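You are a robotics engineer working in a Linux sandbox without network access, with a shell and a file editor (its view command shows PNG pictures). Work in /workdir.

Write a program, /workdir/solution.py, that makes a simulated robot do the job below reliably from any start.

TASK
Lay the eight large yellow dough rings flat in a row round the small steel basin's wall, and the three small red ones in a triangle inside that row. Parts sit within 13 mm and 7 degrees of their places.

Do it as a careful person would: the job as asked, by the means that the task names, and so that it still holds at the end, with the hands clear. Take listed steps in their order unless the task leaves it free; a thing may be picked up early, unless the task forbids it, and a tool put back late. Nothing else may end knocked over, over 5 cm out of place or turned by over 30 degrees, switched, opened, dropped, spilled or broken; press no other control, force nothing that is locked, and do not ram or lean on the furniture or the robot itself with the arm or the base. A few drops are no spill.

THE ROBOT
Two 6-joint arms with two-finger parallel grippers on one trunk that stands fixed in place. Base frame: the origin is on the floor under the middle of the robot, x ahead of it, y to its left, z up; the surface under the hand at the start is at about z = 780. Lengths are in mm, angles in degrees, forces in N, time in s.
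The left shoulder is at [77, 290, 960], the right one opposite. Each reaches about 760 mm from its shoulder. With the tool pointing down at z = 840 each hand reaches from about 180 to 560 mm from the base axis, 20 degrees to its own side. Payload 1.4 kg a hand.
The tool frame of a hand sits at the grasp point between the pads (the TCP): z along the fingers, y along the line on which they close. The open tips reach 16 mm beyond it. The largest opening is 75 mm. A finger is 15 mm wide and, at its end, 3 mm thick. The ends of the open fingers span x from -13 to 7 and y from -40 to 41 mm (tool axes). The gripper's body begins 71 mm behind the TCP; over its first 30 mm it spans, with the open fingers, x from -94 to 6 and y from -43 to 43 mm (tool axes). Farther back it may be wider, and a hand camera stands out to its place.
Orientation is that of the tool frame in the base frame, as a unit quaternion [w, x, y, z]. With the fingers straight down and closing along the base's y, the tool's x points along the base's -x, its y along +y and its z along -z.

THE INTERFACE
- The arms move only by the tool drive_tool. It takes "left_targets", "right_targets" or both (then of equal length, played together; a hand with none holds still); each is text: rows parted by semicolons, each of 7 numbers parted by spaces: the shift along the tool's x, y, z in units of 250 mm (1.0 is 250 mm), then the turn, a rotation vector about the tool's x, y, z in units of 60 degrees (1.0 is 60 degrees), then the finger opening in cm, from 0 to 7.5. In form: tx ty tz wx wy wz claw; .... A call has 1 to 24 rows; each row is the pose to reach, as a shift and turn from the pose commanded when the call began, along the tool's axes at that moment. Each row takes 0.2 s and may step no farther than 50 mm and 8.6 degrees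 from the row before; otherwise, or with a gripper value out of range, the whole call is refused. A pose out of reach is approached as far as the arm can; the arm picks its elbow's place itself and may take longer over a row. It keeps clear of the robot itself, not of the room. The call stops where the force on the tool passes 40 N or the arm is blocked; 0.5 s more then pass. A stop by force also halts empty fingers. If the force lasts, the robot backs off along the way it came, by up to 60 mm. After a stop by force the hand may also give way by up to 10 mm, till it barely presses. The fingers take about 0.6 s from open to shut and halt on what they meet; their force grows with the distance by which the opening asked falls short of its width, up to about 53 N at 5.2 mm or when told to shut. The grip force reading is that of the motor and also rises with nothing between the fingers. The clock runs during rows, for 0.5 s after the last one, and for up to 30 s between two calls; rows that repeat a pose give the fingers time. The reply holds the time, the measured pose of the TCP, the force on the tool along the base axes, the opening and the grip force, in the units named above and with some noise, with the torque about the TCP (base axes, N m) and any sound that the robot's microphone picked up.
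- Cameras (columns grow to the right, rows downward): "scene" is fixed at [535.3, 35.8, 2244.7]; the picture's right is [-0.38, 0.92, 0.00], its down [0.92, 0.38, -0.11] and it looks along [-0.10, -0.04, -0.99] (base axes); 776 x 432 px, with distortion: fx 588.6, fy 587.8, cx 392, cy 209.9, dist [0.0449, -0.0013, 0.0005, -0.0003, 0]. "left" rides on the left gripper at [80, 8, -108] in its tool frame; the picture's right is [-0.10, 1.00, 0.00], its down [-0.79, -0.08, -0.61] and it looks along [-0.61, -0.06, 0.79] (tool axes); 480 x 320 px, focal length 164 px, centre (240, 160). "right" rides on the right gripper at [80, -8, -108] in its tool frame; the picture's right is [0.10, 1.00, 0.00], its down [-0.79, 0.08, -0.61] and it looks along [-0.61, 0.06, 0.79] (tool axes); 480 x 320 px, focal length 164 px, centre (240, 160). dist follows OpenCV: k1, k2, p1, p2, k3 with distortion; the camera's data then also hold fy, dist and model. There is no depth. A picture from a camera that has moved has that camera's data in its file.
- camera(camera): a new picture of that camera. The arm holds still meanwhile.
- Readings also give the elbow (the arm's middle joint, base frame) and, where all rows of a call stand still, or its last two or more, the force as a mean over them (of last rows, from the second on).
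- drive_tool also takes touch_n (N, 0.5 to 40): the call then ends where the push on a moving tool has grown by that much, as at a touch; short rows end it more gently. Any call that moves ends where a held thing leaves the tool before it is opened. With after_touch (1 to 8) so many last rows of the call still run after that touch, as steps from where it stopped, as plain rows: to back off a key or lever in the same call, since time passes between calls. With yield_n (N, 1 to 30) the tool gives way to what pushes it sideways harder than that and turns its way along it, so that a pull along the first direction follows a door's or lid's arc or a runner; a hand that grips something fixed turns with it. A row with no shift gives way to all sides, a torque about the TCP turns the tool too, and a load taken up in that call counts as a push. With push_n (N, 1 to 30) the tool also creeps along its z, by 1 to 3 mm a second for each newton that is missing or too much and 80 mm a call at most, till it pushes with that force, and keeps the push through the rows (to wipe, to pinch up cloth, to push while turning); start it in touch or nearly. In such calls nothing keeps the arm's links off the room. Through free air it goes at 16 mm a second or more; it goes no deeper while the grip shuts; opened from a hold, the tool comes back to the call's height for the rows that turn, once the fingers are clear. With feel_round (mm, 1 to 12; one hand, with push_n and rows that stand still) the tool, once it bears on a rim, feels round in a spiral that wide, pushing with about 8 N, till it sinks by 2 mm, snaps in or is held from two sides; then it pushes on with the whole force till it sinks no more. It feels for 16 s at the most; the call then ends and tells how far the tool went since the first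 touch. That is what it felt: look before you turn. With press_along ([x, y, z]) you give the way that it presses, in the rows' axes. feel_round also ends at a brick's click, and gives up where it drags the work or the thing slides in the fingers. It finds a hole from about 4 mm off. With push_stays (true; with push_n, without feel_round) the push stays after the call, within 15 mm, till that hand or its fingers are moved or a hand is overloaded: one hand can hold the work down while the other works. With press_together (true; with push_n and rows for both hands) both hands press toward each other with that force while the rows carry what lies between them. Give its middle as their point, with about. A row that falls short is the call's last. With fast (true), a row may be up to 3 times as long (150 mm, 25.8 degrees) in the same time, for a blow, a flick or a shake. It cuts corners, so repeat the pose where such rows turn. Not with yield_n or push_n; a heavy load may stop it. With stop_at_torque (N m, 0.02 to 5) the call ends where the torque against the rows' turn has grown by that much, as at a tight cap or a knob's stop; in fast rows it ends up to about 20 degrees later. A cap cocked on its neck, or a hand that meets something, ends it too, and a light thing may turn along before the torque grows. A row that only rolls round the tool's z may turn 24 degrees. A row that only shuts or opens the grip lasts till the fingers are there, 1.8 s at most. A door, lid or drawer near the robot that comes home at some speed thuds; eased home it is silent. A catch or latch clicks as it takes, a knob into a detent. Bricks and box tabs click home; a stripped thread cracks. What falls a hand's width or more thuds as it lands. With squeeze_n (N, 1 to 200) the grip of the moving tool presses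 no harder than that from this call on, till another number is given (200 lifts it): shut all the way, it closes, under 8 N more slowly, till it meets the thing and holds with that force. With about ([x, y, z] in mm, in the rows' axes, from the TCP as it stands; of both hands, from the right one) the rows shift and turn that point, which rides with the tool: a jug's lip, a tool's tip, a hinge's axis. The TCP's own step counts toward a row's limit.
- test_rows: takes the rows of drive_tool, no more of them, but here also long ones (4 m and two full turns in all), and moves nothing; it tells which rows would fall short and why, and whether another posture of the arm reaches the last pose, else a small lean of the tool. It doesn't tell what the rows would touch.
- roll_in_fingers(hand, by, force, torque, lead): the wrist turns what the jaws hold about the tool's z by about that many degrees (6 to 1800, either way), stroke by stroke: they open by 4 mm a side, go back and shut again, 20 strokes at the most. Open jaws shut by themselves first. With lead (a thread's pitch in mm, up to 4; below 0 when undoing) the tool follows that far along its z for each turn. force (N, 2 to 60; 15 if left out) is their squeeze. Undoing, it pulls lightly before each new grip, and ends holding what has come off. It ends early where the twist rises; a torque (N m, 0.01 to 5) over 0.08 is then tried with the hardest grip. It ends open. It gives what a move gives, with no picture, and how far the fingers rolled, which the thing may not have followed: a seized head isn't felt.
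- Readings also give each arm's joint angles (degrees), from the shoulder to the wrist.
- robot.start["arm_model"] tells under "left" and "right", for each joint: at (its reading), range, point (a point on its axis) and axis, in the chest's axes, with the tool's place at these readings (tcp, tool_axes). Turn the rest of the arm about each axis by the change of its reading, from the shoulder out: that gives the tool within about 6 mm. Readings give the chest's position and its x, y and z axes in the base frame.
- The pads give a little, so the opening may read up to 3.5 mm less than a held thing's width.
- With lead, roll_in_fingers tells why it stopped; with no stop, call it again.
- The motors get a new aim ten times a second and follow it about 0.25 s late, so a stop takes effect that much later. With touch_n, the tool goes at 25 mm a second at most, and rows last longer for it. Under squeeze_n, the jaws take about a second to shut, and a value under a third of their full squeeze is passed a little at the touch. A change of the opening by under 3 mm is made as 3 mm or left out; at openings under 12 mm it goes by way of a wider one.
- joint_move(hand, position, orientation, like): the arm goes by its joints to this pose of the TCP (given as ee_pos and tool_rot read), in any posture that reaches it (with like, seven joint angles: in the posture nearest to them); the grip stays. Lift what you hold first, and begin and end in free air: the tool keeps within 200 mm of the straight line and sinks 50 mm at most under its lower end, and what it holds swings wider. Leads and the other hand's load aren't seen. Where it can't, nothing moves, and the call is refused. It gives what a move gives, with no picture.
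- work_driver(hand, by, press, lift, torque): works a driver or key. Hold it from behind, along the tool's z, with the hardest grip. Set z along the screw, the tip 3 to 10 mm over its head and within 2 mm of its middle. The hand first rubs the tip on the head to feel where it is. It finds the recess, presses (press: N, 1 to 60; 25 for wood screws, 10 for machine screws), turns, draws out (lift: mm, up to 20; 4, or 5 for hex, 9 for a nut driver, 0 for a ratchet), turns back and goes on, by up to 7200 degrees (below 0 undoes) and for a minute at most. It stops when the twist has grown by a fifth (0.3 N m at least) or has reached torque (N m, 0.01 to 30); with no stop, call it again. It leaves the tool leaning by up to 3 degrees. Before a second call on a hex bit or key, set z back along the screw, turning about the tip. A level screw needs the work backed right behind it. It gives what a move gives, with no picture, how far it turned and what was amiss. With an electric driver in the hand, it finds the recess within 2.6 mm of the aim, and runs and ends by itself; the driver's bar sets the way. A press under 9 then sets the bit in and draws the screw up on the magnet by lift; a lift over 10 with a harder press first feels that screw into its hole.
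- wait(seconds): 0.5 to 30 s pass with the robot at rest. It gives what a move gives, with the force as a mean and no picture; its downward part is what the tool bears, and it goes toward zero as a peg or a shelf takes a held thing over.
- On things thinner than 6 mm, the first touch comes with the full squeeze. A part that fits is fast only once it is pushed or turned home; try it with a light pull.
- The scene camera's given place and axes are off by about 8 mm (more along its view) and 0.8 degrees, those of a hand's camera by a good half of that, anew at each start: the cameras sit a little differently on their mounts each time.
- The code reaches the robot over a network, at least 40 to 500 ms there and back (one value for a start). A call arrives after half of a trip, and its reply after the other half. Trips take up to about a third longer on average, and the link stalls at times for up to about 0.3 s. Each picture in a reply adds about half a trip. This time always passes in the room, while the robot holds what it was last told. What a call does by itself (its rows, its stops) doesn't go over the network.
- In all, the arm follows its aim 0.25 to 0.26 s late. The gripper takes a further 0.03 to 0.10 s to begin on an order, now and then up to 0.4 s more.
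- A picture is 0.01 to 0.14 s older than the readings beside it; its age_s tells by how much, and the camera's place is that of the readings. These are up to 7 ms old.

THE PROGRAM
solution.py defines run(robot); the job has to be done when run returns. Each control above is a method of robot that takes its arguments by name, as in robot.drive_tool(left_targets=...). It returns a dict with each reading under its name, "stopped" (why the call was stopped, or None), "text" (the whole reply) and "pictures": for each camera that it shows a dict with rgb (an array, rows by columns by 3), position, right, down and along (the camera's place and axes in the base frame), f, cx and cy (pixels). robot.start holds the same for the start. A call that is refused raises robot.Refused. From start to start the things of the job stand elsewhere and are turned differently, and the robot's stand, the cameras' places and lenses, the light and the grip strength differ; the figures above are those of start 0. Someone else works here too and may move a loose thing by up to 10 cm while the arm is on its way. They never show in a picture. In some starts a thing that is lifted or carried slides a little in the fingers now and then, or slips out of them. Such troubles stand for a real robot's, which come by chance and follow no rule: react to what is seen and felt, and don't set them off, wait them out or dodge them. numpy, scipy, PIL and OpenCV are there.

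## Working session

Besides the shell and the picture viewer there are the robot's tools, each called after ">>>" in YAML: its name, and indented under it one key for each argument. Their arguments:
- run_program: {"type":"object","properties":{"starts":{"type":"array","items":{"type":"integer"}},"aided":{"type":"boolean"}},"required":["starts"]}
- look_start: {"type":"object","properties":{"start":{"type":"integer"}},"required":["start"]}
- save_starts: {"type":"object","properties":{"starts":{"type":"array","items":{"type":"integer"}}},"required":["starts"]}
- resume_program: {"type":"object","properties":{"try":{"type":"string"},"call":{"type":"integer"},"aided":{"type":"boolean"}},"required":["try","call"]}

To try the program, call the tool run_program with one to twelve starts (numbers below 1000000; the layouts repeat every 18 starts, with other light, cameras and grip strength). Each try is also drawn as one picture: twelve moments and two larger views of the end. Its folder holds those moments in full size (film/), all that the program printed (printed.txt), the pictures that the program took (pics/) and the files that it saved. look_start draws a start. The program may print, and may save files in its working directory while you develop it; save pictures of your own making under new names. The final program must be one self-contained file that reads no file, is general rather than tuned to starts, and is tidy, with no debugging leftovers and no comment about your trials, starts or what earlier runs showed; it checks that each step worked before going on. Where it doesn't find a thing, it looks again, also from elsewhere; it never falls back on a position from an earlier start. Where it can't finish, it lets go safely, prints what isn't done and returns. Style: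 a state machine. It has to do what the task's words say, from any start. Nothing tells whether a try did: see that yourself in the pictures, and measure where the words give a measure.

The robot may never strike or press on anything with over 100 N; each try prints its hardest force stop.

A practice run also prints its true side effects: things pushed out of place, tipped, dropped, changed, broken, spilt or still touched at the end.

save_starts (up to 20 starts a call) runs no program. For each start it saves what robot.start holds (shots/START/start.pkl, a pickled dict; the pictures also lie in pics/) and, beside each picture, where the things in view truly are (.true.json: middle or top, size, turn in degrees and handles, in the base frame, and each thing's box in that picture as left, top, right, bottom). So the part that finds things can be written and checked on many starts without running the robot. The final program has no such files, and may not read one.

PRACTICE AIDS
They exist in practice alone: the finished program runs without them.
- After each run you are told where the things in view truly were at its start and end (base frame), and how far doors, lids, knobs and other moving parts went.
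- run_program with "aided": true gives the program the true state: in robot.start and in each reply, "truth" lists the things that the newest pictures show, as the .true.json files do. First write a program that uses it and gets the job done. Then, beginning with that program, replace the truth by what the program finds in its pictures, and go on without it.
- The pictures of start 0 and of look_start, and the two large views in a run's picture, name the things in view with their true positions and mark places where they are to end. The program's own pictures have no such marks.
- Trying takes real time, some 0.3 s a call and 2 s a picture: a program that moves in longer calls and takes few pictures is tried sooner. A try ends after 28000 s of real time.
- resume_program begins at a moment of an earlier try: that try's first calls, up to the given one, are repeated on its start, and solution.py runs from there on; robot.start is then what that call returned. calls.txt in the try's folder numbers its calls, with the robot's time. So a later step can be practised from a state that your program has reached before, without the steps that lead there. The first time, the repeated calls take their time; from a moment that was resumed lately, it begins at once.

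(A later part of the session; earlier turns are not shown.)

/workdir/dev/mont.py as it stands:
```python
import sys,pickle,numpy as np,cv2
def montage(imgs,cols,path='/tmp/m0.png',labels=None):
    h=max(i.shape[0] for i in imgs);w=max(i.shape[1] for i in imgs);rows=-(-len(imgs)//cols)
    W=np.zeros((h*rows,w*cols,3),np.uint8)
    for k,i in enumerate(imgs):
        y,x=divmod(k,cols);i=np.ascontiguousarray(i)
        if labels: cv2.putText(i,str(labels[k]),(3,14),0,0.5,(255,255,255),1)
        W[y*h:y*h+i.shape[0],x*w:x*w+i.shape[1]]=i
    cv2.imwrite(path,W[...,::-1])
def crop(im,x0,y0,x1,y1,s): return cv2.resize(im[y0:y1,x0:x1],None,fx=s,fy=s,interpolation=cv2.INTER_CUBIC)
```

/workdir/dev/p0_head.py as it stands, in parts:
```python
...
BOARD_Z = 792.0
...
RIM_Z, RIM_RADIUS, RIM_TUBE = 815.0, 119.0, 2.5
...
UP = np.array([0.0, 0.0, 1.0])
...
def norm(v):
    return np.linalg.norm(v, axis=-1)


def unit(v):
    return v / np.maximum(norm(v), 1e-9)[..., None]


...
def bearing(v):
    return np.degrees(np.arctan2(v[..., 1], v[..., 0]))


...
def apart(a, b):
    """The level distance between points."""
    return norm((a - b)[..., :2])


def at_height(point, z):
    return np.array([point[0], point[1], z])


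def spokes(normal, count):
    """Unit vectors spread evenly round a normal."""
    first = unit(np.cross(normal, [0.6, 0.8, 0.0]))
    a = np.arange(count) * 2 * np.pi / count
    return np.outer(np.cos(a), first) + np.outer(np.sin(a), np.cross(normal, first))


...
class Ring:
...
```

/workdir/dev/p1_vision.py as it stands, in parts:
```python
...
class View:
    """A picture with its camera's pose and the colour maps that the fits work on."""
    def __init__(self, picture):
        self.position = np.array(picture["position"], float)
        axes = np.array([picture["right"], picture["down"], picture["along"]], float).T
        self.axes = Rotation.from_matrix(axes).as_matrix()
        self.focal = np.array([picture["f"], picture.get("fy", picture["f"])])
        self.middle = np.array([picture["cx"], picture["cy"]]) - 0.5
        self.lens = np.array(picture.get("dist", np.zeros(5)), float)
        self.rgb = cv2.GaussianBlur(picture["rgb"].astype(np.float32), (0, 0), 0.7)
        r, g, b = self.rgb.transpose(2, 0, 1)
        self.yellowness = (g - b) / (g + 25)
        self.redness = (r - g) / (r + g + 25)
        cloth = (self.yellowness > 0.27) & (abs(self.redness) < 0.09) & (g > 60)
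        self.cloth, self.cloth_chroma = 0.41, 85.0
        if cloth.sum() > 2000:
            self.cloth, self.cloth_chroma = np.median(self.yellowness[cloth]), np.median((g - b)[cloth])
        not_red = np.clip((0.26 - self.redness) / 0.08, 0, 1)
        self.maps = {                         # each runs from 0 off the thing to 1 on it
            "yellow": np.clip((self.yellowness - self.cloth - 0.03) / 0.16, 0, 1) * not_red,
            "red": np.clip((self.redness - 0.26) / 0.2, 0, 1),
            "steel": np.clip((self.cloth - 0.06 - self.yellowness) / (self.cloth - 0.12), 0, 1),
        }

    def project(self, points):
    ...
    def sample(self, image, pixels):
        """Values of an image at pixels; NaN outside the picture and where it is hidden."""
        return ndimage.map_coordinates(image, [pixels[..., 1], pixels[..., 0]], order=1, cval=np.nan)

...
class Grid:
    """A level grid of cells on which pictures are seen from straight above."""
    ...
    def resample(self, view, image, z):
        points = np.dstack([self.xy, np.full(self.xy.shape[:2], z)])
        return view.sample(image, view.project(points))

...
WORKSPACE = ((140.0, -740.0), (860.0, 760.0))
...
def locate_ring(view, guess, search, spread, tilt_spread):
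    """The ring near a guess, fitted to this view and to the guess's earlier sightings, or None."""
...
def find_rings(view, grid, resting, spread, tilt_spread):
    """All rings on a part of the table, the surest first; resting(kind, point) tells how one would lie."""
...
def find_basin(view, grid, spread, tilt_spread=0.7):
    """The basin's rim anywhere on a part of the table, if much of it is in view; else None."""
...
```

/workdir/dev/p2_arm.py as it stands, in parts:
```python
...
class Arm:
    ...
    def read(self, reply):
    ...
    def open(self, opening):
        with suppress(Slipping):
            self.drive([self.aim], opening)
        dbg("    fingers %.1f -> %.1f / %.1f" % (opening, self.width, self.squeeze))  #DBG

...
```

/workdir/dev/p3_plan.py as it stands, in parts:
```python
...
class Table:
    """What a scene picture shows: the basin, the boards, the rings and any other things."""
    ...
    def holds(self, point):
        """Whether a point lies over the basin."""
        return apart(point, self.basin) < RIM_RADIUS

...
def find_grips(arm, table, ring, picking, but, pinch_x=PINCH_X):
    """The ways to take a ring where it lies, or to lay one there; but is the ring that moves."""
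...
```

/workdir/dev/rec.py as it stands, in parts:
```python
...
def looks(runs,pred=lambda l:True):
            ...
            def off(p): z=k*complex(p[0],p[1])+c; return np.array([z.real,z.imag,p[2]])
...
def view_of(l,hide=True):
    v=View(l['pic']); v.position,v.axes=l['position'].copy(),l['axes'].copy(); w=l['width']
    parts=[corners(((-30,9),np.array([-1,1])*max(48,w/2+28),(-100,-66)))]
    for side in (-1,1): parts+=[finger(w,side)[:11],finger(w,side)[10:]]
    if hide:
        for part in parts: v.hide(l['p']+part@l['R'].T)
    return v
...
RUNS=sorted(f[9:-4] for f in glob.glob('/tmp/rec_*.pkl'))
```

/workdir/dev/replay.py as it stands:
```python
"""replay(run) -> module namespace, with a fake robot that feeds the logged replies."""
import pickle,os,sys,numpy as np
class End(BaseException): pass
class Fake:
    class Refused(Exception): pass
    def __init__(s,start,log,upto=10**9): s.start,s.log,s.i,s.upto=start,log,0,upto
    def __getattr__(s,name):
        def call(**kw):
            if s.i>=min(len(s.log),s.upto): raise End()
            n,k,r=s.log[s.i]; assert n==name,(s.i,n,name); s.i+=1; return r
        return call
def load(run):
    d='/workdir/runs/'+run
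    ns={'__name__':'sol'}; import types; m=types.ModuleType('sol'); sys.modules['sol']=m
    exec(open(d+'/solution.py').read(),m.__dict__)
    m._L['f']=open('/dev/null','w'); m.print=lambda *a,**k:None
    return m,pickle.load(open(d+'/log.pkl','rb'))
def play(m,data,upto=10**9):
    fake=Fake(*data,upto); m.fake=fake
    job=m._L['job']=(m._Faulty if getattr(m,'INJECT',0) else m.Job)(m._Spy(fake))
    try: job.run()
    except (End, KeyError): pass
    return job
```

View /tmp/m0.png

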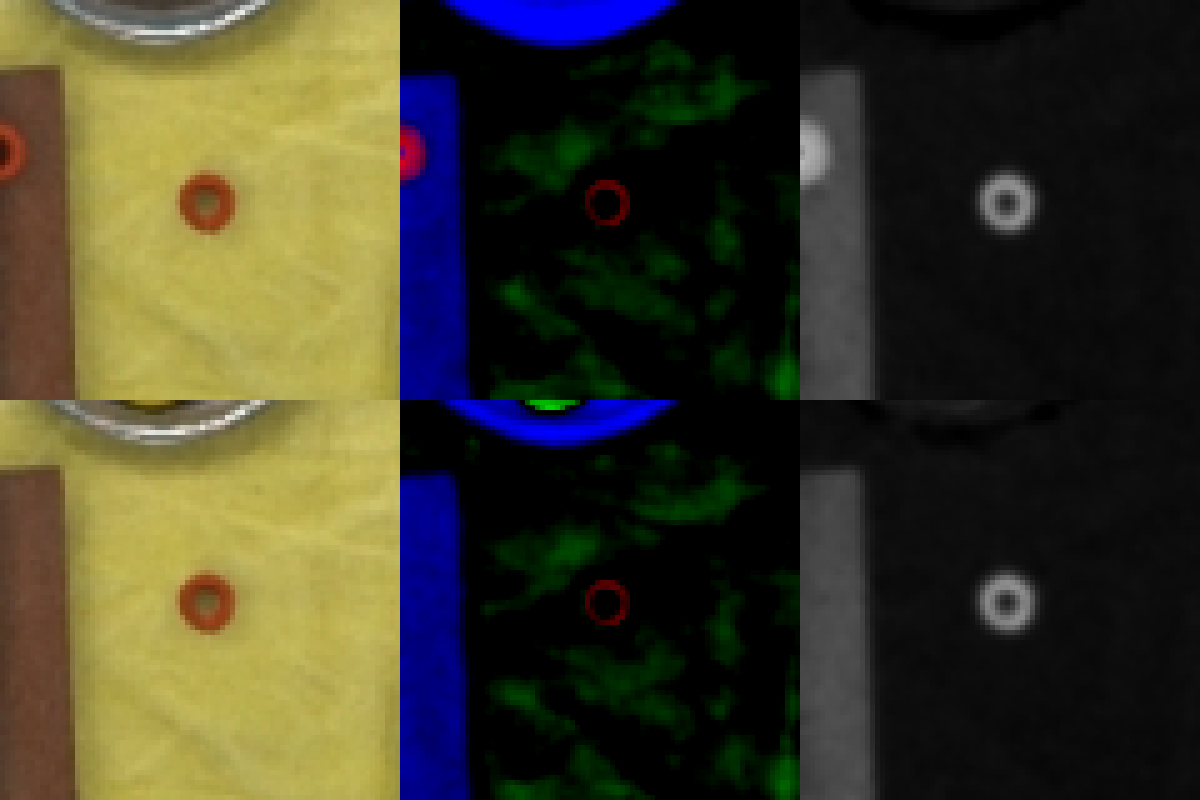

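>>> save_starts:
  starts: [273,291,309,327,345,363,381,399,417,435,453,471,489,507,525,543,561,579,597,615]

```text
shots/273: start.pkl, pics/000_scene.true.json, pics/000_right.true.json, pics/000_left.true.json
shots/291: start.pkl, pics/000_scene.true.json, pics/000_right.true.json, pics/000_left.true.json
shots/309: start.pkl, pics/000_scene.true.json, pics/000_right.true.json, pics/000_left.true.json
shots/327: start.pkl, pics/000_scene.true.json, pics/000_right.true.json, pics/000_left.true.json
shots/345: start.pkl, pics/000_scene.true.json, pics/000_right.true.json, pics/000_left.true.json
shots/363: start.pkl, pics/000_scene.true.json, pics/000_right.true.json, pics/000_left.true.json
shots/381: start.pkl, pics/000_scene.true.json, pics/000_right.true.json, pics/000_left.true.json
shots/399: start.pkl, pics/000_scene.true.json, pics/000_right.true.json, pics/000_left.true.json
shots/417: start.pkl, pics/000_scene.true.json, pics/000_right.true.json, pics/000_left.true.json
shots/435: start.pkl, pics/000_scene.true.json, pics/000_right.true.json, pics/000_left.true.json
shots/453: start.pkl, pics/000_scene.true.json, pics/000_right.true.json, pics/000_left.true.json
shots/471: start.pkl, pics/000_scene.true.json, pics/000_right.true.json, pics/000_left.true.json
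shots/489: start.pkl, pics/000_scene.true.json, pics/000_right.true.json, pics/000_left.true.json
shots/507: start.pkl, pics/000_scene.true.json, pics/000_right.true.json, pics/000_left.true.json
shots/525: start.pkl, pics/000_scene.true.json, pics/000_right.true.json, pics/000_left.true.json
shots/543: start.pkl, pics/000_scene.true.json, pics/000_right.true.json, pics/000_left.true.json
shots/561: start.pkl, pics/000_scene.true.json, pics/000_right.true.json, pics/000_left.true.json
shots/579: start.pkl, pics/000_scene.true.json, pics/000_right.true.json, pics/000_left.true.json
shots/597: start.pkl, pics/000_scene.true.json, pics/000_right.true.json, pics/000_left.true.json
shots/615: start.pkl, pics/000_scene.true.json, pics/000_right.true.json, pics/000_left.true.json
```

```bash
cd /workdir/dev; ls ../shots | tr '\n' ' '; ls *.py | tr '\n' ' '; python - <<'E'
import pickle,glob,numpy as np
out=[]
for d in sorted(glob.glob('/workdir/runs/04[2-5]_*')):
    st,log=pickle.load(open(d+'/log.pkl','rb'))
    for i,(n,k,r) in enumerate(log):
        if n=='camera' and k['camera']=='scene' and r.get('truth'):
            T=r['truth']; T=T.get('things',T) if isinstance(T,dict) else T
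            out.append((d.split('/')[-1],i,r['pictures']['scene'],[(x['name'],np.array(x['centre']),x.get('tilt')) for x in T if 'centre' in x and ('dough ring' in x['name'] or 'small steel basin' in x['name'])]))
pickle.dump(out,open('/tmp/scenes.pkl','wb')); print(len(out))
E
```

```text
0 1 10 11 12 13 14 15 16 17 2 273 291 3 309 327 345 363 381 399 4 417 435 453 471 489 5 507 525 543 561 579 597 6 615 7 8 9 a.py an_aim.py an_block.py an_body.py an_body2.py an_body3.py an_close.py an_drift.py an_drift2.py an_grip.py an_lag.py an_lag2.py an_lag3.py an_model.py an_pinch.py an_pnp.py an_reset.py an_stroke.py an_touch.py an_zero.py arm0.py arm1.py calib0.py calib1.py ex_pnp.py ex_rec.py ex_rim.py exp1.py exp2.py exp3.py exp4.py exp5.py exp6.py fails.py kin.py lagstat.py mont.py p0_head.py p1_vision.py p2_arm.py p3_plan.py p4_job.py p5_dbg.py rec.py replay.py summ.py t_board.py t_cal0.py t_cal1.py t_cal2.py t_cal3.py t_finger.py t_held.py t_held2.py t_kin.py t_low.py t_low2.py t_low3.py t_low4.py t_low5.py t_pitch.py t_plan.py t_plan2.py t_reach.py t_rim.py t_rim2.py t_rim3.py t_scene.py t_table.py t_tmp.py v_edge.py v_hand.py v_look.py v_mask.py v_rim.py v_scene.py vis0.py x_close.py x_red.py x_step.py xb_head.py xc_head.py 911
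```

```bash
cd /workdir/dev; export OMP_NUM_THREADS=1; cat > t_det.py <<'E'
"""t_det.py part nparts step: scene detection against the truth"""
from rec import *
import json
def scenes(step):
    S=pickle.load(open('/tmp/scenes.pkl','rb'))[::step]
    for d in sorted(glob.glob('/workdir/shots/*')):
        if int(d.split('/')[-1])<18: continue
        st=pickle.load(open(d+'/start.pkl','rb')); T=json.load(open(d+'/pics/000_scene.true.json')); T=T.get('things',T) if isinstance(T,dict) else T
        S.append(('shot'+d.split('/')[-1],0,st['pictures']['scene'],[(x['name'],np.array(x['centre']),x.get('tilt')) for x in T if 'centre' in x and ('dough ring' in x['name'] or 'small steel basin' in x['name'])]))
    return S
def offset(T,basin,rings):
    b=[c for n,c,t in T if 'basin' in n][0]; B=np.array([c for n,c,t in T if 'ring' in n]); d=at_height(basin-b,0)
    A=np.array([r.centre for r in rings]); D=apart(A[:,None],B+d); j=D.argmin(1); ok=D.min(1)<20
    za,zb=np.r_[A[ok,0]+1j*A[ok,1],complex(*basin[:2])],np.r_[B[j[ok],0]+1j*B[j[ok],1],complex(*b[:2])]
    k=np.linalg.lstsq(np.c_[zb,np.ones(len(zb))],za,rcond=None)[0]
    return lambda p: np.array([(k[0]*complex(*p[:2])+k[1]).real,(k[0]*complex(*p[:2])+k[1]).imag,p[2]])
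if __name__=='__main__':
    part,n,step=map(int,sys.argv[1:4]); res=[]
    for run,i,pic,T in scenes(step)[part::n]:
        v=View(pic); rim=find_basin(v,Grid(*WORKSPACE),(30,30,1.5))
        if not rim or not any('basin' in x[0] for x in T): print(run,i,'no basin'); continue
        t=Table(v,at_height(rim.centre,RIM_Z)); allr=find_rings(v,t.grid,t.resting,(30,30,1.5),6.0); off=offset(T,t.basin,t.rings); used=set()
        for name,c,tilt in T:
            if 'ring' not in name: continue
            kind='red' if 'red' in name else 'yellow'; p=off(c)
            r=min([r for r in allr if r.kind==kind],key=lambda r:apart(r.centre,p),default=None); e=apart(r.centre,p) if r else 99
            where='basin' if t.holds(p) else 'lean' if tilt>8 else 'cloth' if c[2]<790 else 'board'
            if e<10: used.add(id(r))
            res.append((run,i,kind,where,e,r.quality if e<10 else -1,c))
        for r in allr:
            if id(r) not in used: res.append((run,i,r.kind,'FALSE',0,r.quality,r.centre))
    pickle.dump(res,open('/tmp/det%d.pkl'%part,'wb'))
E
cat > t_det2.py <<'E'
import pickle,numpy as np
np.set_printoptions(precision=2,suppress=True)
R=pickle.load(open('/tmp/det0.pkl','rb'))+pickle.load(open('/tmp/det1.pkl','rb'))
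for kind in ('yellow','red'):
    for w in ('board','lean','cloth','basin','FALSE'):
        X=[r for r in R if r[2]==kind and r[3]==w]
        if not X: continue
        q=np.array([r[5] for r in X]); e=np.array([r[4] for r in X])
        print(kind,w,len(X),'missed',(q<0).sum(),'blob only',(q==0).sum(),'q pct',np.percentile(q[q>0],[0,5,50]) if (q>0).any() else '','err',np.percentile(e[q>=0],[50,95,100]),sorted({r[0][-8:] for r in X if r[5]<0 or w=='FALSE'})[:14])
E
time (python t_det.py 0 2 3 & python t_det.py 1 2 3; wait); python t_det2.py
```

```text
yellow board 964 missed 6 blob only 0 q pct [0.53 0.68 0.87] err [0.49 1.24 2.9 ] ['shot291', 'shot507', 'shot543', 'shot615']
yellow lean 291 missed 3 blob only 0 q pct [0.5  0.68 0.78] err [0.75 1.86 3.33] ['shot471', 'shot543', 'shot615']
yellow cloth 14 missed 0 blob only 0 q pct [0.71 0.71 0.73] err [0.81 1.31 1.44] []
yellow basin 1323 missed 20 blob only 0 q pct [0.72 0.83 0.91] err [0.46 1.02 2.2 ] ['2_start1']
yellow FALSE 5 missed 0 blob only 3 q pct [0.51 0.51 0.51] err [0. 0. 0.] ['_start15', 'shot273', 'start250', 'start255']
red board 550 missed 3 blob only 0 q pct [0.5  0.59 0.73] err [0.6  1.54 3.04] ['2_start2']
red lean 244 missed 8 blob only 15 q pct [0.51 0.52 0.68] err [0.98 2.97 5.67] ['start218', 'start224']
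red cloth 43 missed 7 blob only 0 q pct [0.75 0.85 0.92] err [0.36 0.82 0.96] ['start255']
red basin 135 missed 0 blob only 0 q pct [0.77 0.85 0.96] err [0.44 0.67 0.75] []
red FALSE 19 missed 0 blob only 0 q pct [0.51 0.52 0.6 ] err [0. 0. 0.] ['2_start1', '3_start1', '_start13', 'start217', 'start218', 'start222', 'start228', 'start240', 'start247']
real	4m57.983s
user	9m34.680s
sys	0m14.823s
```

```bash
cd /workdir/dev; export OMP_NUM_THREADS=1; cat > v_det.py <<'E'
from t_det import *
R=pickle.load(open('/tmp/det0.pkl','rb'))+pickle.load(open('/tmp/det1.pkl','rb'))
S={(s[0],s[1]):s for s in scenes(1)}; seen=set(); ims=[]; lab=[]
for run,i,kind,w,e,q,c in R:
    if (q<0 or w=='FALSE') and (run,kind,w) not in seen:
        seen.add((run,kind,w)); pic=S[run,i][2]; v=View(pic); u,y=np.int32(v.project(c))
        pad=lambda im: np.pad(im,((30,30),(30,30),(0,0)))[y+6:y+54,u+6:u+54]
        im=np.hstack([pad(pic['rgb']),pad(np.uint8(255*np.dstack([v.maps['red'],v.maps['yellow'],0*v.maps['steel']])))])
        ims.append(cv2.resize(im,None,fx=3,fy=3,interpolation=cv2.INTER_CUBIC)); lab.append('%s %s %s %.2f'%(run.replace('start',''),kind[0],w,q))
montage(ims,5,labels=lab)
E
python v_det.py
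```

```text
(no output)
```

View /tmp/m0.png

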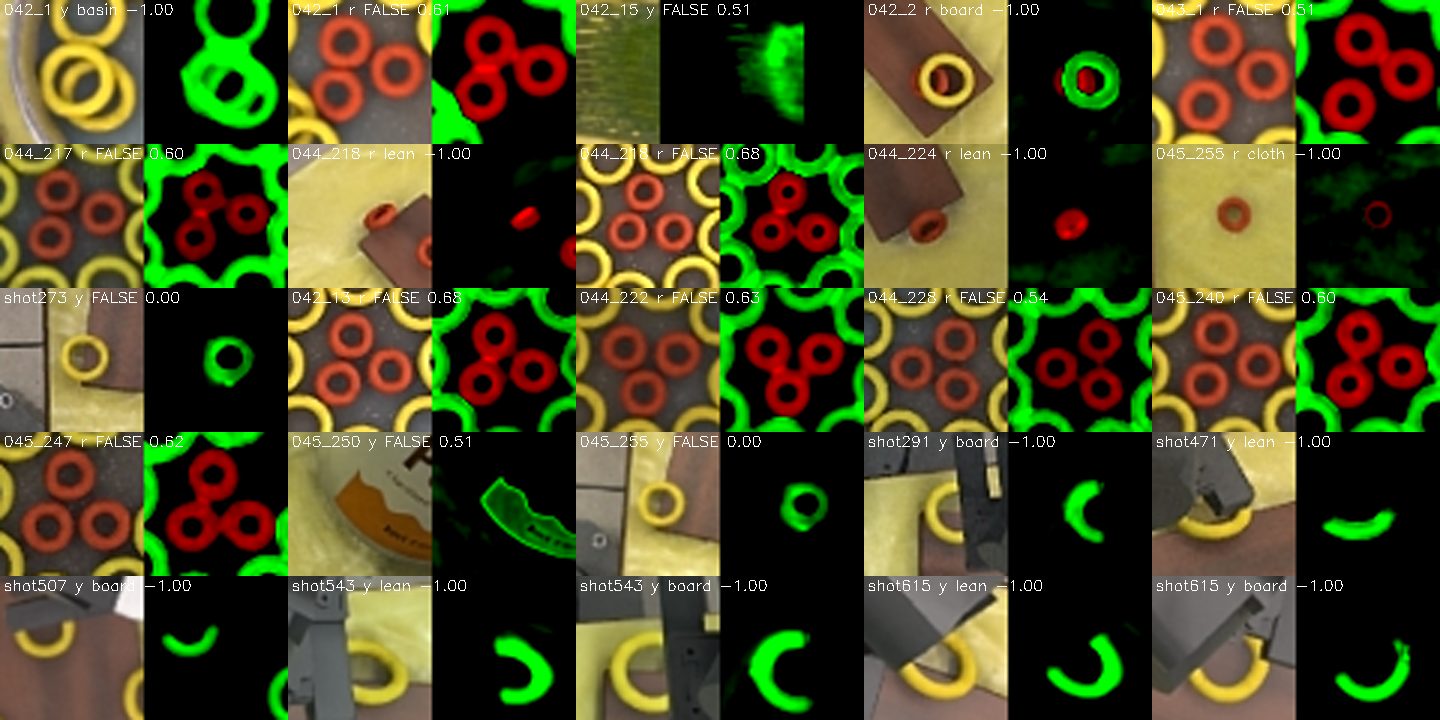

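```bash
cd /workdir/dev; export OMP_NUM_THREADS=1; cat > t_col.py <<'E'
from t_det import *
np.set_printoptions(precision=2,suppress=True,linewidth=190)
seen=set(); rows=[]
for run,i,pic,T in scenes(1):
    if run in seen: continue
    seen.add(run); v=View(pic); rim=find_basin(v,Grid(*WORKSPACE),(30,30,1.5))
    if not rim: continue
    t=Table(v,at_height(rim.centre,RIM_Z)); r,g,b=v.rgb.transpose(2,0,1); ch=(r-g)/v.cloth_chroma
    G=t.grid; C=G.resample(v,ch,BOARD_Z); Rn=G.resample(v,v.redness,BOARD_Z); Y=G.resample(v,v.yellowness,BOARD_Z)
    far=np.min([apart(G.xy,x.centre[:2]) for x in t.rings],0)>36
    bm=(t.off_board<-8)&far; cm=t.top&(t.off_board>12)&far&~t.others&(apart(G.xy,t.basin[:2])>140)
    def ring(kind,im): 
        L=[np.nanmedian(v.sample(im,v.project(x.centre+x.radius*spokes(UP,16)))) for x in t.rings if x.kind==kind and x.tilt<5 and not t.holds(x.centre)]
        return np.median(L) if L else np.nan
    rows.append([v.cloth_chroma,np.nanmedian(C[cm]),np.nanmedian(C[bm]),np.nanpercentile(C[bm],98),ring('yellow',ch),ring('red',ch),np.nanmedian(Rn[cm]),np.nanmedian(Rn[bm]),np.nanpercentile(Rn[bm],98),ring('yellow',v.redness),ring('red',v.redness),np.nanmedian(Y[cm]),np.nanmedian(Y[bm]),ring('yellow',v.yellowness),ring('red',v.yellowness)])
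rows=np.array(rows); print(len(rows))
for n,c in zip('clothchroma C:cloth board b98 yellow red R:cloth board b98 yellow red Y:cloth board yellow red'.split(),rows.T): print('%12s'%n,np.nanpercentile(c,[0,5,50,95,100]))
pickle.dump(rows,open('/tmp/col.pkl','wb'))
d=rows[:,1:6]-rows[:,1:2]; print('minus cloth',np.nanpercentile(d,[0,50,100],axis=0))
E
time python t_col.py
```

```text
59
 clothchroma [ 66.03  68.64  78.46  96.14 105.93]
     C:cloth [-0.1  -0.01  0.18  0.26  0.29]
       board [0.23 0.24 0.36 0.43 0.47]
         b98 [0.31 0.34 0.46 0.54 0.6 ]
      yellow [0.08 0.15 0.32 0.43 0.46]
         red [0.85 0.9  1.14 1.26 1.3 ]
     R:cloth [-0.02 -0.    0.04  0.06  0.06]
       board [0.08 0.1  0.13 0.15 0.18]
         b98 [0.13 0.14 0.19 0.21 0.22]
      yellow [0.01 0.03 0.06 0.08 0.09]
         red [0.35 0.36 0.4  0.43 0.43]
     Y:cloth [0.37 0.38 0.41 0.44 0.46]
       board [0.07 0.08 0.12 0.16 0.18]
      yellow [0.52 0.54 0.61 0.65 0.66]
         red [0.26 0.27 0.31 0.35 0.37]
minus cloth [[ 0.    0.12  0.22 -0.04  0.71]
 [ 0.    0.19  0.3   0.16  0.95]
 [ 0.    0.33  0.43  0.21  1.14]]
real	0m58.677s
user	0m57.871s
sys	0m0.760s
```

```bash
cd /workdir/dev; export OMP_NUM_THREADS=1; cat ex_rim.py; ls /tmp/rec_*; cat t_low5.py
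```

```text
"""Collect, per run: every hand look (call, side, joints, pose) and every line-up with its truth."""
from replay import *
import time
for run in sys.argv[1:]:
    t0=time.time(); m,data=load(run); rec={'looks':[],'line':[]}
    look0=m.Arm.look
    def look(self):
        v=look0(self); v.call=m.fake.i-1; job=m._L['job']
        rec['looks'].append(dict(call=v.call,side=self.side,joints=self.joints.copy(),position=v.position.copy(),axes=v.axes.copy(),offsets=self.offsets.copy(),shift=self.shift.copy(),mount=self.mount.copy(),mount_axes=self.mount_axes.copy(),width=self.width,basin=job.table.basin.copy(),
            held=self.held and (self.held.kind,self.gripped.centre.copy(),self.gripped.normal.copy()),state=sys._getframe(1).f_code.co_name+'/'+sys._getframe(2).f_code.co_name,
            rings=[(r.kind,r.centre.copy(),r.normal.copy()) for r in job.table.rings],place=job.transfer and job.transfer.place.copy()))
        return v
    m.Arm.look=look
    job=play(m,data)
    o=m._L['off']; a=o(np.zeros(3)); b=o(np.array([1.,0,0]))-a; rec['off']=(complex(*b[:2]),complex(*a[:2]))
    pickle.dump(rec,open('/tmp/rec_%s.pkl'%run,'wb')); print(run,len(rec['looks']),m.fake.i,len(data[1]),'%.0fs'%(time.time()-t0),flush=True)
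/tmp/rec_042_start1.pkl
/tmp/rec_042_start10.pkl
/tmp/rec_042_start12.pkl
/tmp/rec_042_start13.pkl
/tmp/rec_042_start15.pkl
/tmp/rec_042_start16.pkl
/tmp/rec_042_start17.pkl
/tmp/rec_042_start2.pkl
/tmp/rec_042_start3.pkl
/tmp/rec_042_start4.pkl
/tmp/rec_042_start6.pkl
/tmp/rec_042_start8.pkl
from t_cal2 import *
arms={k:calib(k,0.4,0) for k in M if k[0]=='042_start2'}
ims=[];lab=[]
st,log=pickle.load(open('/workdir/runs/042_start2/log.pkl','rb'))
for l in looks(['042_start2'],lambda l:l['call'] in (111,113,154,156)):
    arm=arms['042_start2',l['side']]; arm.joints=l['joints']; v=view_of(l); p,R=arm.pose(); v.position,v.axes=p+R@arm.mount,R@arm.mount_axes
    im=crop(l['pic']['rgb'],0,0,480,320,1.5)
    for t in l['truth']:
        if 'dough' in t[0]: draw(im,v,outline(v.position,t[2],UP,RADIUS['red' if 'red' in t[0] else 'yellow'],TUBE,30)[0],(0,200,255),1.5)
        else: draw(im,v,outline(v.position,at_height(t[2],RIM_Z),UP,RIM_RADIUS,RIM_TUBE,120)[0][:120],(255,0,255),1.5)
    for s in (-1,1): draw(im,v,p+finger(l['width'],s)[0]@R.T,(0,255,0),1.5)
    ims.append(im);lab.append(l['call']); r=log[l['call']-1][2]
    print(l['call'],l['pic'].get('age_s'),r['right_ee_pos'],r['right_wrist_force'],r['right_wrist_torque'],r['right_elbow'],r['text'][:200].replace('\n',' '))
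montage(ims,2,labels=lab)
```

```bash
cd /workdir/dev; export OMP_NUM_THREADS=1; time (python ex_rim.py 045_start255 045_start251 045_start237 045_start241 044_start218 & python ex_rim.py 045_start247 045_start250 045_start249 044_start224 044_start230 ; wait)
```

```text
045_start255 142 569 569 44s
045_start247 121 496 496 58s
045_start251 126 527 527 45s
045_start250 110 446 446 41s
045_start237 142 591 591 45s
045_start249 136 537 537 46s
045_start241 114 482 482 34s
044_start224 141 572 572 44s
044_start218 152 624 624 49s
044_start230 121 483 483 38s
real	3m46.391s
user	7m12.175s
sys	0m7.897s
```

```bash
cd /workdir/dev; export OMP_NUM_THREADS=1; cat > t_red.py <<'E'
from rec import *
np.set_printoptions(precision=2,suppress=True,linewidth=190)
part=int(sys.argv[1]); rng=np.random.default_rng(part); res=[]
def variant(v,k):
    w=copy(v); w.maps=dict(v.maps); r,g,b=v.rgb.transpose(2,0,1)
    cloth=(v.yellowness>0.27)&(abs(v.redness)<0.09)&(g>60); c=np.median((r-g)[cloth]) if cloth.sum()>2000 else 14
    C=(r-g-c)/v.cloth_chroma
    if k==1: m=np.maximum((v.redness-0.26)/0.2,(C-0.35)/0.35)
    if k==2: m=np.maximum((v.redness-0.24)/0.16,(C-0.35)/0.35)
    if k==3: m=np.maximum((v.redness-0.26)/0.2,(C-0.3)/0.5)
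    if k: w.maps['red']=np.clip(m,0,1)+0*v.maps['red']
    return w
for l in looks(RUNS[part::2],lambda l:'straddle' in l['state'] or 'approach' in l['state'] or 'calibrate' in l['state'] or 'search' in l['state']):
    v=None
    for name,c,p,tilt,x in l['truth']:
        if 'red' not in name or apart(p,l['basin'])<119: continue
        d=norm(p-l['position'])
        if d>330 or ('calibrate' not in l['state'] and 'search' not in l['state'] and apart(p,l['p'])>50): continue
        if 'calibrate' in l['state']: continue
        v=v or view_of(l); u=v.project(p)
        if not (20<u[0]<460 and 20<u[1]<300) or np.isnan(v.sample(v.maps['red'],u[None])[0]): continue
        known=[r for r in l['rings'] if r[0]=='red' and apart(r[1],p)<10]; n=known[0][2] if known else UP
        g=Ring('red',p+np.r_[rng.normal(0,2,2),0],n); row=[]
        for k in range(4):
            s=locate_ring(variant(v,k),g,15.0,(10,10,5),25.0)
            if s is None: row.append([np.nan]*4); continue
            ray=unit(p-v.position); e=s.centre-p; row.append([s.quality,abs(s.tilt-tilt),e@ray,norm(e-ray*(e@ray))])
        res.append((l['run'],l['call'],'lean' if tilt>8 else 'cloth' if c[2]<790 else 'board',d,np.array(row)))
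pickle.dump(res,open('/tmp/red%d.pkl'%part,'wb'))
E
time (python t_red.py 0 & python t_red.py 1; wait); python - <<'E'
import pickle,numpy as np
np.set_printoptions(precision=2,suppress=True,linewidth=190)
R=pickle.load(open('/tmp/red0.pkl','rb'))+pickle.load(open('/tmp/red1.pkl','rb'))
for w in ('board','lean','cloth'):
  for lo,hi in ((0,200),(200,400)):
    X=np.array([r[4] for r in R if r[2]==w and lo<r[3]<hi])
    if not len(X): continue
    print(w,lo,len(X))
    for k in range(4): print('  ',k,'miss',np.isnan(X[:,k,0]).sum(),'q',np.nanpercentile(X[:,k,0],[10,50]),'tilt err',np.nanpercentile(X[:,k,1],[50,90,100]),'along mean/sd %.1f %.1f'%(np.nanmean(X[:,k,2]),np.nanstd(X[:,k,2])),'side %.2f'%np.nanmedian(X[:,k,3]))
E
```

```text
board 0 107
   0 miss 4 q [0.69 0.83] tilt err [ 3.83  8.64 15.64] along mean/sd 4.7 2.2 side 1.23
   1 miss 4 q [0.75 0.87] tilt err [ 2.73  5.47 10.44] along mean/sd 1.2 2.5 side 1.27
   2 miss 4 q [0.72 0.88] tilt err [2.85 6.41 9.87] along mean/sd 2.1 2.3 side 1.25
   3 miss 4 q [0.75 0.88] tilt err [ 2.76  5.1  10.18] along mean/sd 1.7 2.4 side 1.24
lean 0 97
   0 miss 0 q [0.66 0.77] tilt err [ 2.44 41.37 64.56] along mean/sd 3.3 2.3 side 2.56
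   1 miss 0 q [0.67 0.83] tilt err [ 1.8  33.3  66.04] along mean/sd 0.4 2.4 side 2.72
   2 miss 0 q [0.67 0.81] tilt err [ 1.99 40.63 66.4 ] along mean/sd 1.1 2.3 side 2.73
   3 miss 0 q [0.7  0.84] tilt err [ 1.77 36.69 66.66] along mean/sd 0.7 2.4 side 2.75
lean 200 12
   0 miss 0 q [0.59 0.77] tilt err [2.1  4.18 5.3 ] along mean/sd 5.3 2.6 side 2.48
   1 miss 0 q [0.79 0.83] tilt err [1.34 2.71 2.89] along mean/sd 2.4 2.4 side 1.90
   2 miss 0 q [0.74 0.85] tilt err [1.59 2.64 3.25] along mean/sd 3.0 3.0 side 1.98
   3 miss 0 q [0.79 0.83] tilt err [1.57 2.78 3.34] along mean/sd 2.4 2.8 side 1.97
cloth 0 7
   0 miss 0 q [0.91 0.92] tilt err [1.49 2.24 2.56] along mean/sd 3.4 0.3 side 0.69
   1 miss 0 q [0.87 0.89] tilt err [0.96 2.36 2.38] along mean/sd 0.9 0.8 side 0.50
   2 miss 0 q [0.88 0.91] tilt err [0.89 2.38 2.52] along mean/sd 1.1 0.6 side 0.49
   3 miss 0 q [0.87 0.88] tilt err [1.3  2.05 2.22] along mean/sd 1.1 0.6 side 0.53
cloth 200 2
   0 miss 0 q [0.91 0.93] tilt err [2.14 2.52 2.61] along mean/sd 4.9 0.0 side 1.26
   1 miss 0 q [0.89 0.91] tilt err [1.94 2.19 2.25] along mean/sd 1.6 1.2 side 1.10
   2 miss 0 q [0.9  0.92] tilt err [1.94 2.13 2.18] along mean/sd 1.8 1.1 side 1.10
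   3 miss 0 q [0.89 0.91] tilt err [1.64 1.78 1.82] along mean/sd 1.7 1.1 side 1.09
real	0m19.298s
user	0m33.592s
sys	0m1.315s
```

```bash
cd /workdir/dev; export OMP_NUM_THREADS=1; python - <<'E'
s=open('p1_vision.py').read()
old=s[s.index("        self.cloth, self.cloth_chroma = 0.41, 85.0"):s.index("        not_red =")]
new='''        self.cloth, self.cloth_chroma, tinge = 0.41, 80.0, 14.0
        if cloth.sum() > 2000:
            self.cloth, self.cloth_chroma, tinge = (np.median(image[cloth]) for image in (self.yellowness, g - b, r - g))
        red_chroma = (r - g - tinge) / self.cloth_chroma      # unlike the redness, bright cloth doesn't swamp it
'''
s=s.replace(old,new)
s=s.replace('''"red": np.clip((self.redness - 0.26) / 0.2, 0, 1),''','''"red": np.clip(np.maximum((self.redness - 0.26) / 0.2, (red_chroma - 0.3) / 0.5), 0, 1),''')
open('p1_vision.py','w').write(s)
E
cat > t_251.py <<'E'
from replay import *
from mont import *
m,data=load('045_start251'); job=play(m,data); t=job.table
pickle.dump([(a.side,a.offsets,a.shift,a.mount) for a in job.arms],open('/tmp/arms251.pkl','wb'))
for r in t.rings:
    if not t.holds(r.centre):
        print(r.kind,r.centre,r.tilt,m.bearing(r.normal),r.tries,r.examined,m.apart(r.centre,t.basin),m.bearing(r.centre-t.basin))
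        for a in job.arms:
            g=m.find_grips(a,t,r,True,r); print(a.side,len(g.cost),g.cost[:3])
pic=[r for n,k,r in data[1] if n=='camera' and k['camera']=='scene'][-1]['pictures']['scene']
montage([crop(pic['rgb'],200,100,600,400,2.5)],1)
E
python t_251.py; grep -n "red \[ 2[56]" ../runs/045_start251/dbg.txt | cut -c1-150; grep -A6 "red \[ 2[56]" ../runs/045_start251/dbg.txt | cut -c1-150
```

```text
red [ 258.  -353.2  792.7] 34.189009667644015 152.6967285977067 0 False 139.58092611244896 -120.67754439342309
left 0 []
right 0 []
```

View /tmp/m0.png

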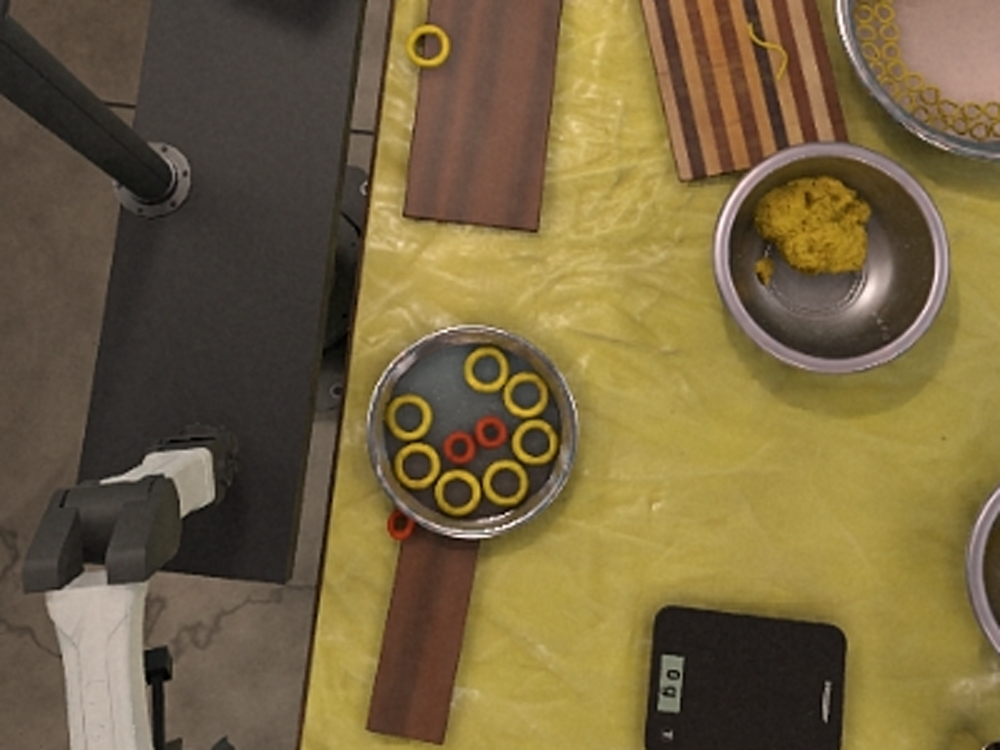

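```bash
cd /workdir/dev; ls; wc -l p*.py; cat build.sh
```

```text
a.py
an_aim.py
an_block.py
an_body.py
an_body2.py
an_body3.py
an_close.py
an_drift.py
an_drift2.py
an_grip.py
an_lag.py
an_lag2.py
an_lag3.py
an_model.py
an_pinch.py
an_pnp.py
an_reset.py
an_stroke.py
an_touch.py
an_zero.py
arm0.py
arm1.py
build.sh
calib0.py
calib1.py
ex_pnp.py
ex_rec.py
ex_rim.py
exp1.py
exp2.py
exp3.py
exp4.py
exp5.py
exp6.py
fails.py
kin.py
lagstat.py
mont.py
old
p0_head.py
p1_vision.py
p2_arm.py
p3_plan.py
p4_job.py
p5_dbg.py
parked.pkl
rec.py
replay.py
slots
summ.py
t_251.py
t_board.py
t_cal0.py
t_cal1.py
t_cal2.py
t_cal3.py
t_col.py
t_det.py
t_det2.py
t_finger.py
t_held.py
t_held2.py
t_kin.py
t_low.py
t_low2.py
t_low3.py
t_low4.py
t_low5.py
t_pitch.py
t_plan.py
t_plan2.py
t_reach.py
t_red.py
t_rim.py
t_rim2.py
t_rim3.py
t_scene.py
t_table.py
t_tmp.py
v_det.py
v_edge.py
v_hand.py
v_look.py
v_mask.py
v_rim.py
v_scene.py
vis0.py
x_close.py
x_red.py
x_step.py
xb_head.py
xc_head.py
  187 p0_head.py
  304 p1_vision.py
  451 p2_arm.py
  370 p3_plan.py
  446 p4_job.py
  138 p5_dbg.py
 1896 total
#!/bin/bash
cd /workdir/dev
if [ "$1" = final ]; then cat p0_head.py p1_vision.py p2_arm.py p3_plan.py p4_job.py | grep -v '#DBG' > ../solution.py
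else cat p0_head.py p1_vision.py p2_arm.py p3_plan.py p4_job.py p5_dbg.py > ../solution.py; fi
python -m py_compile ../solution.py && wc -l ../solution.py
```

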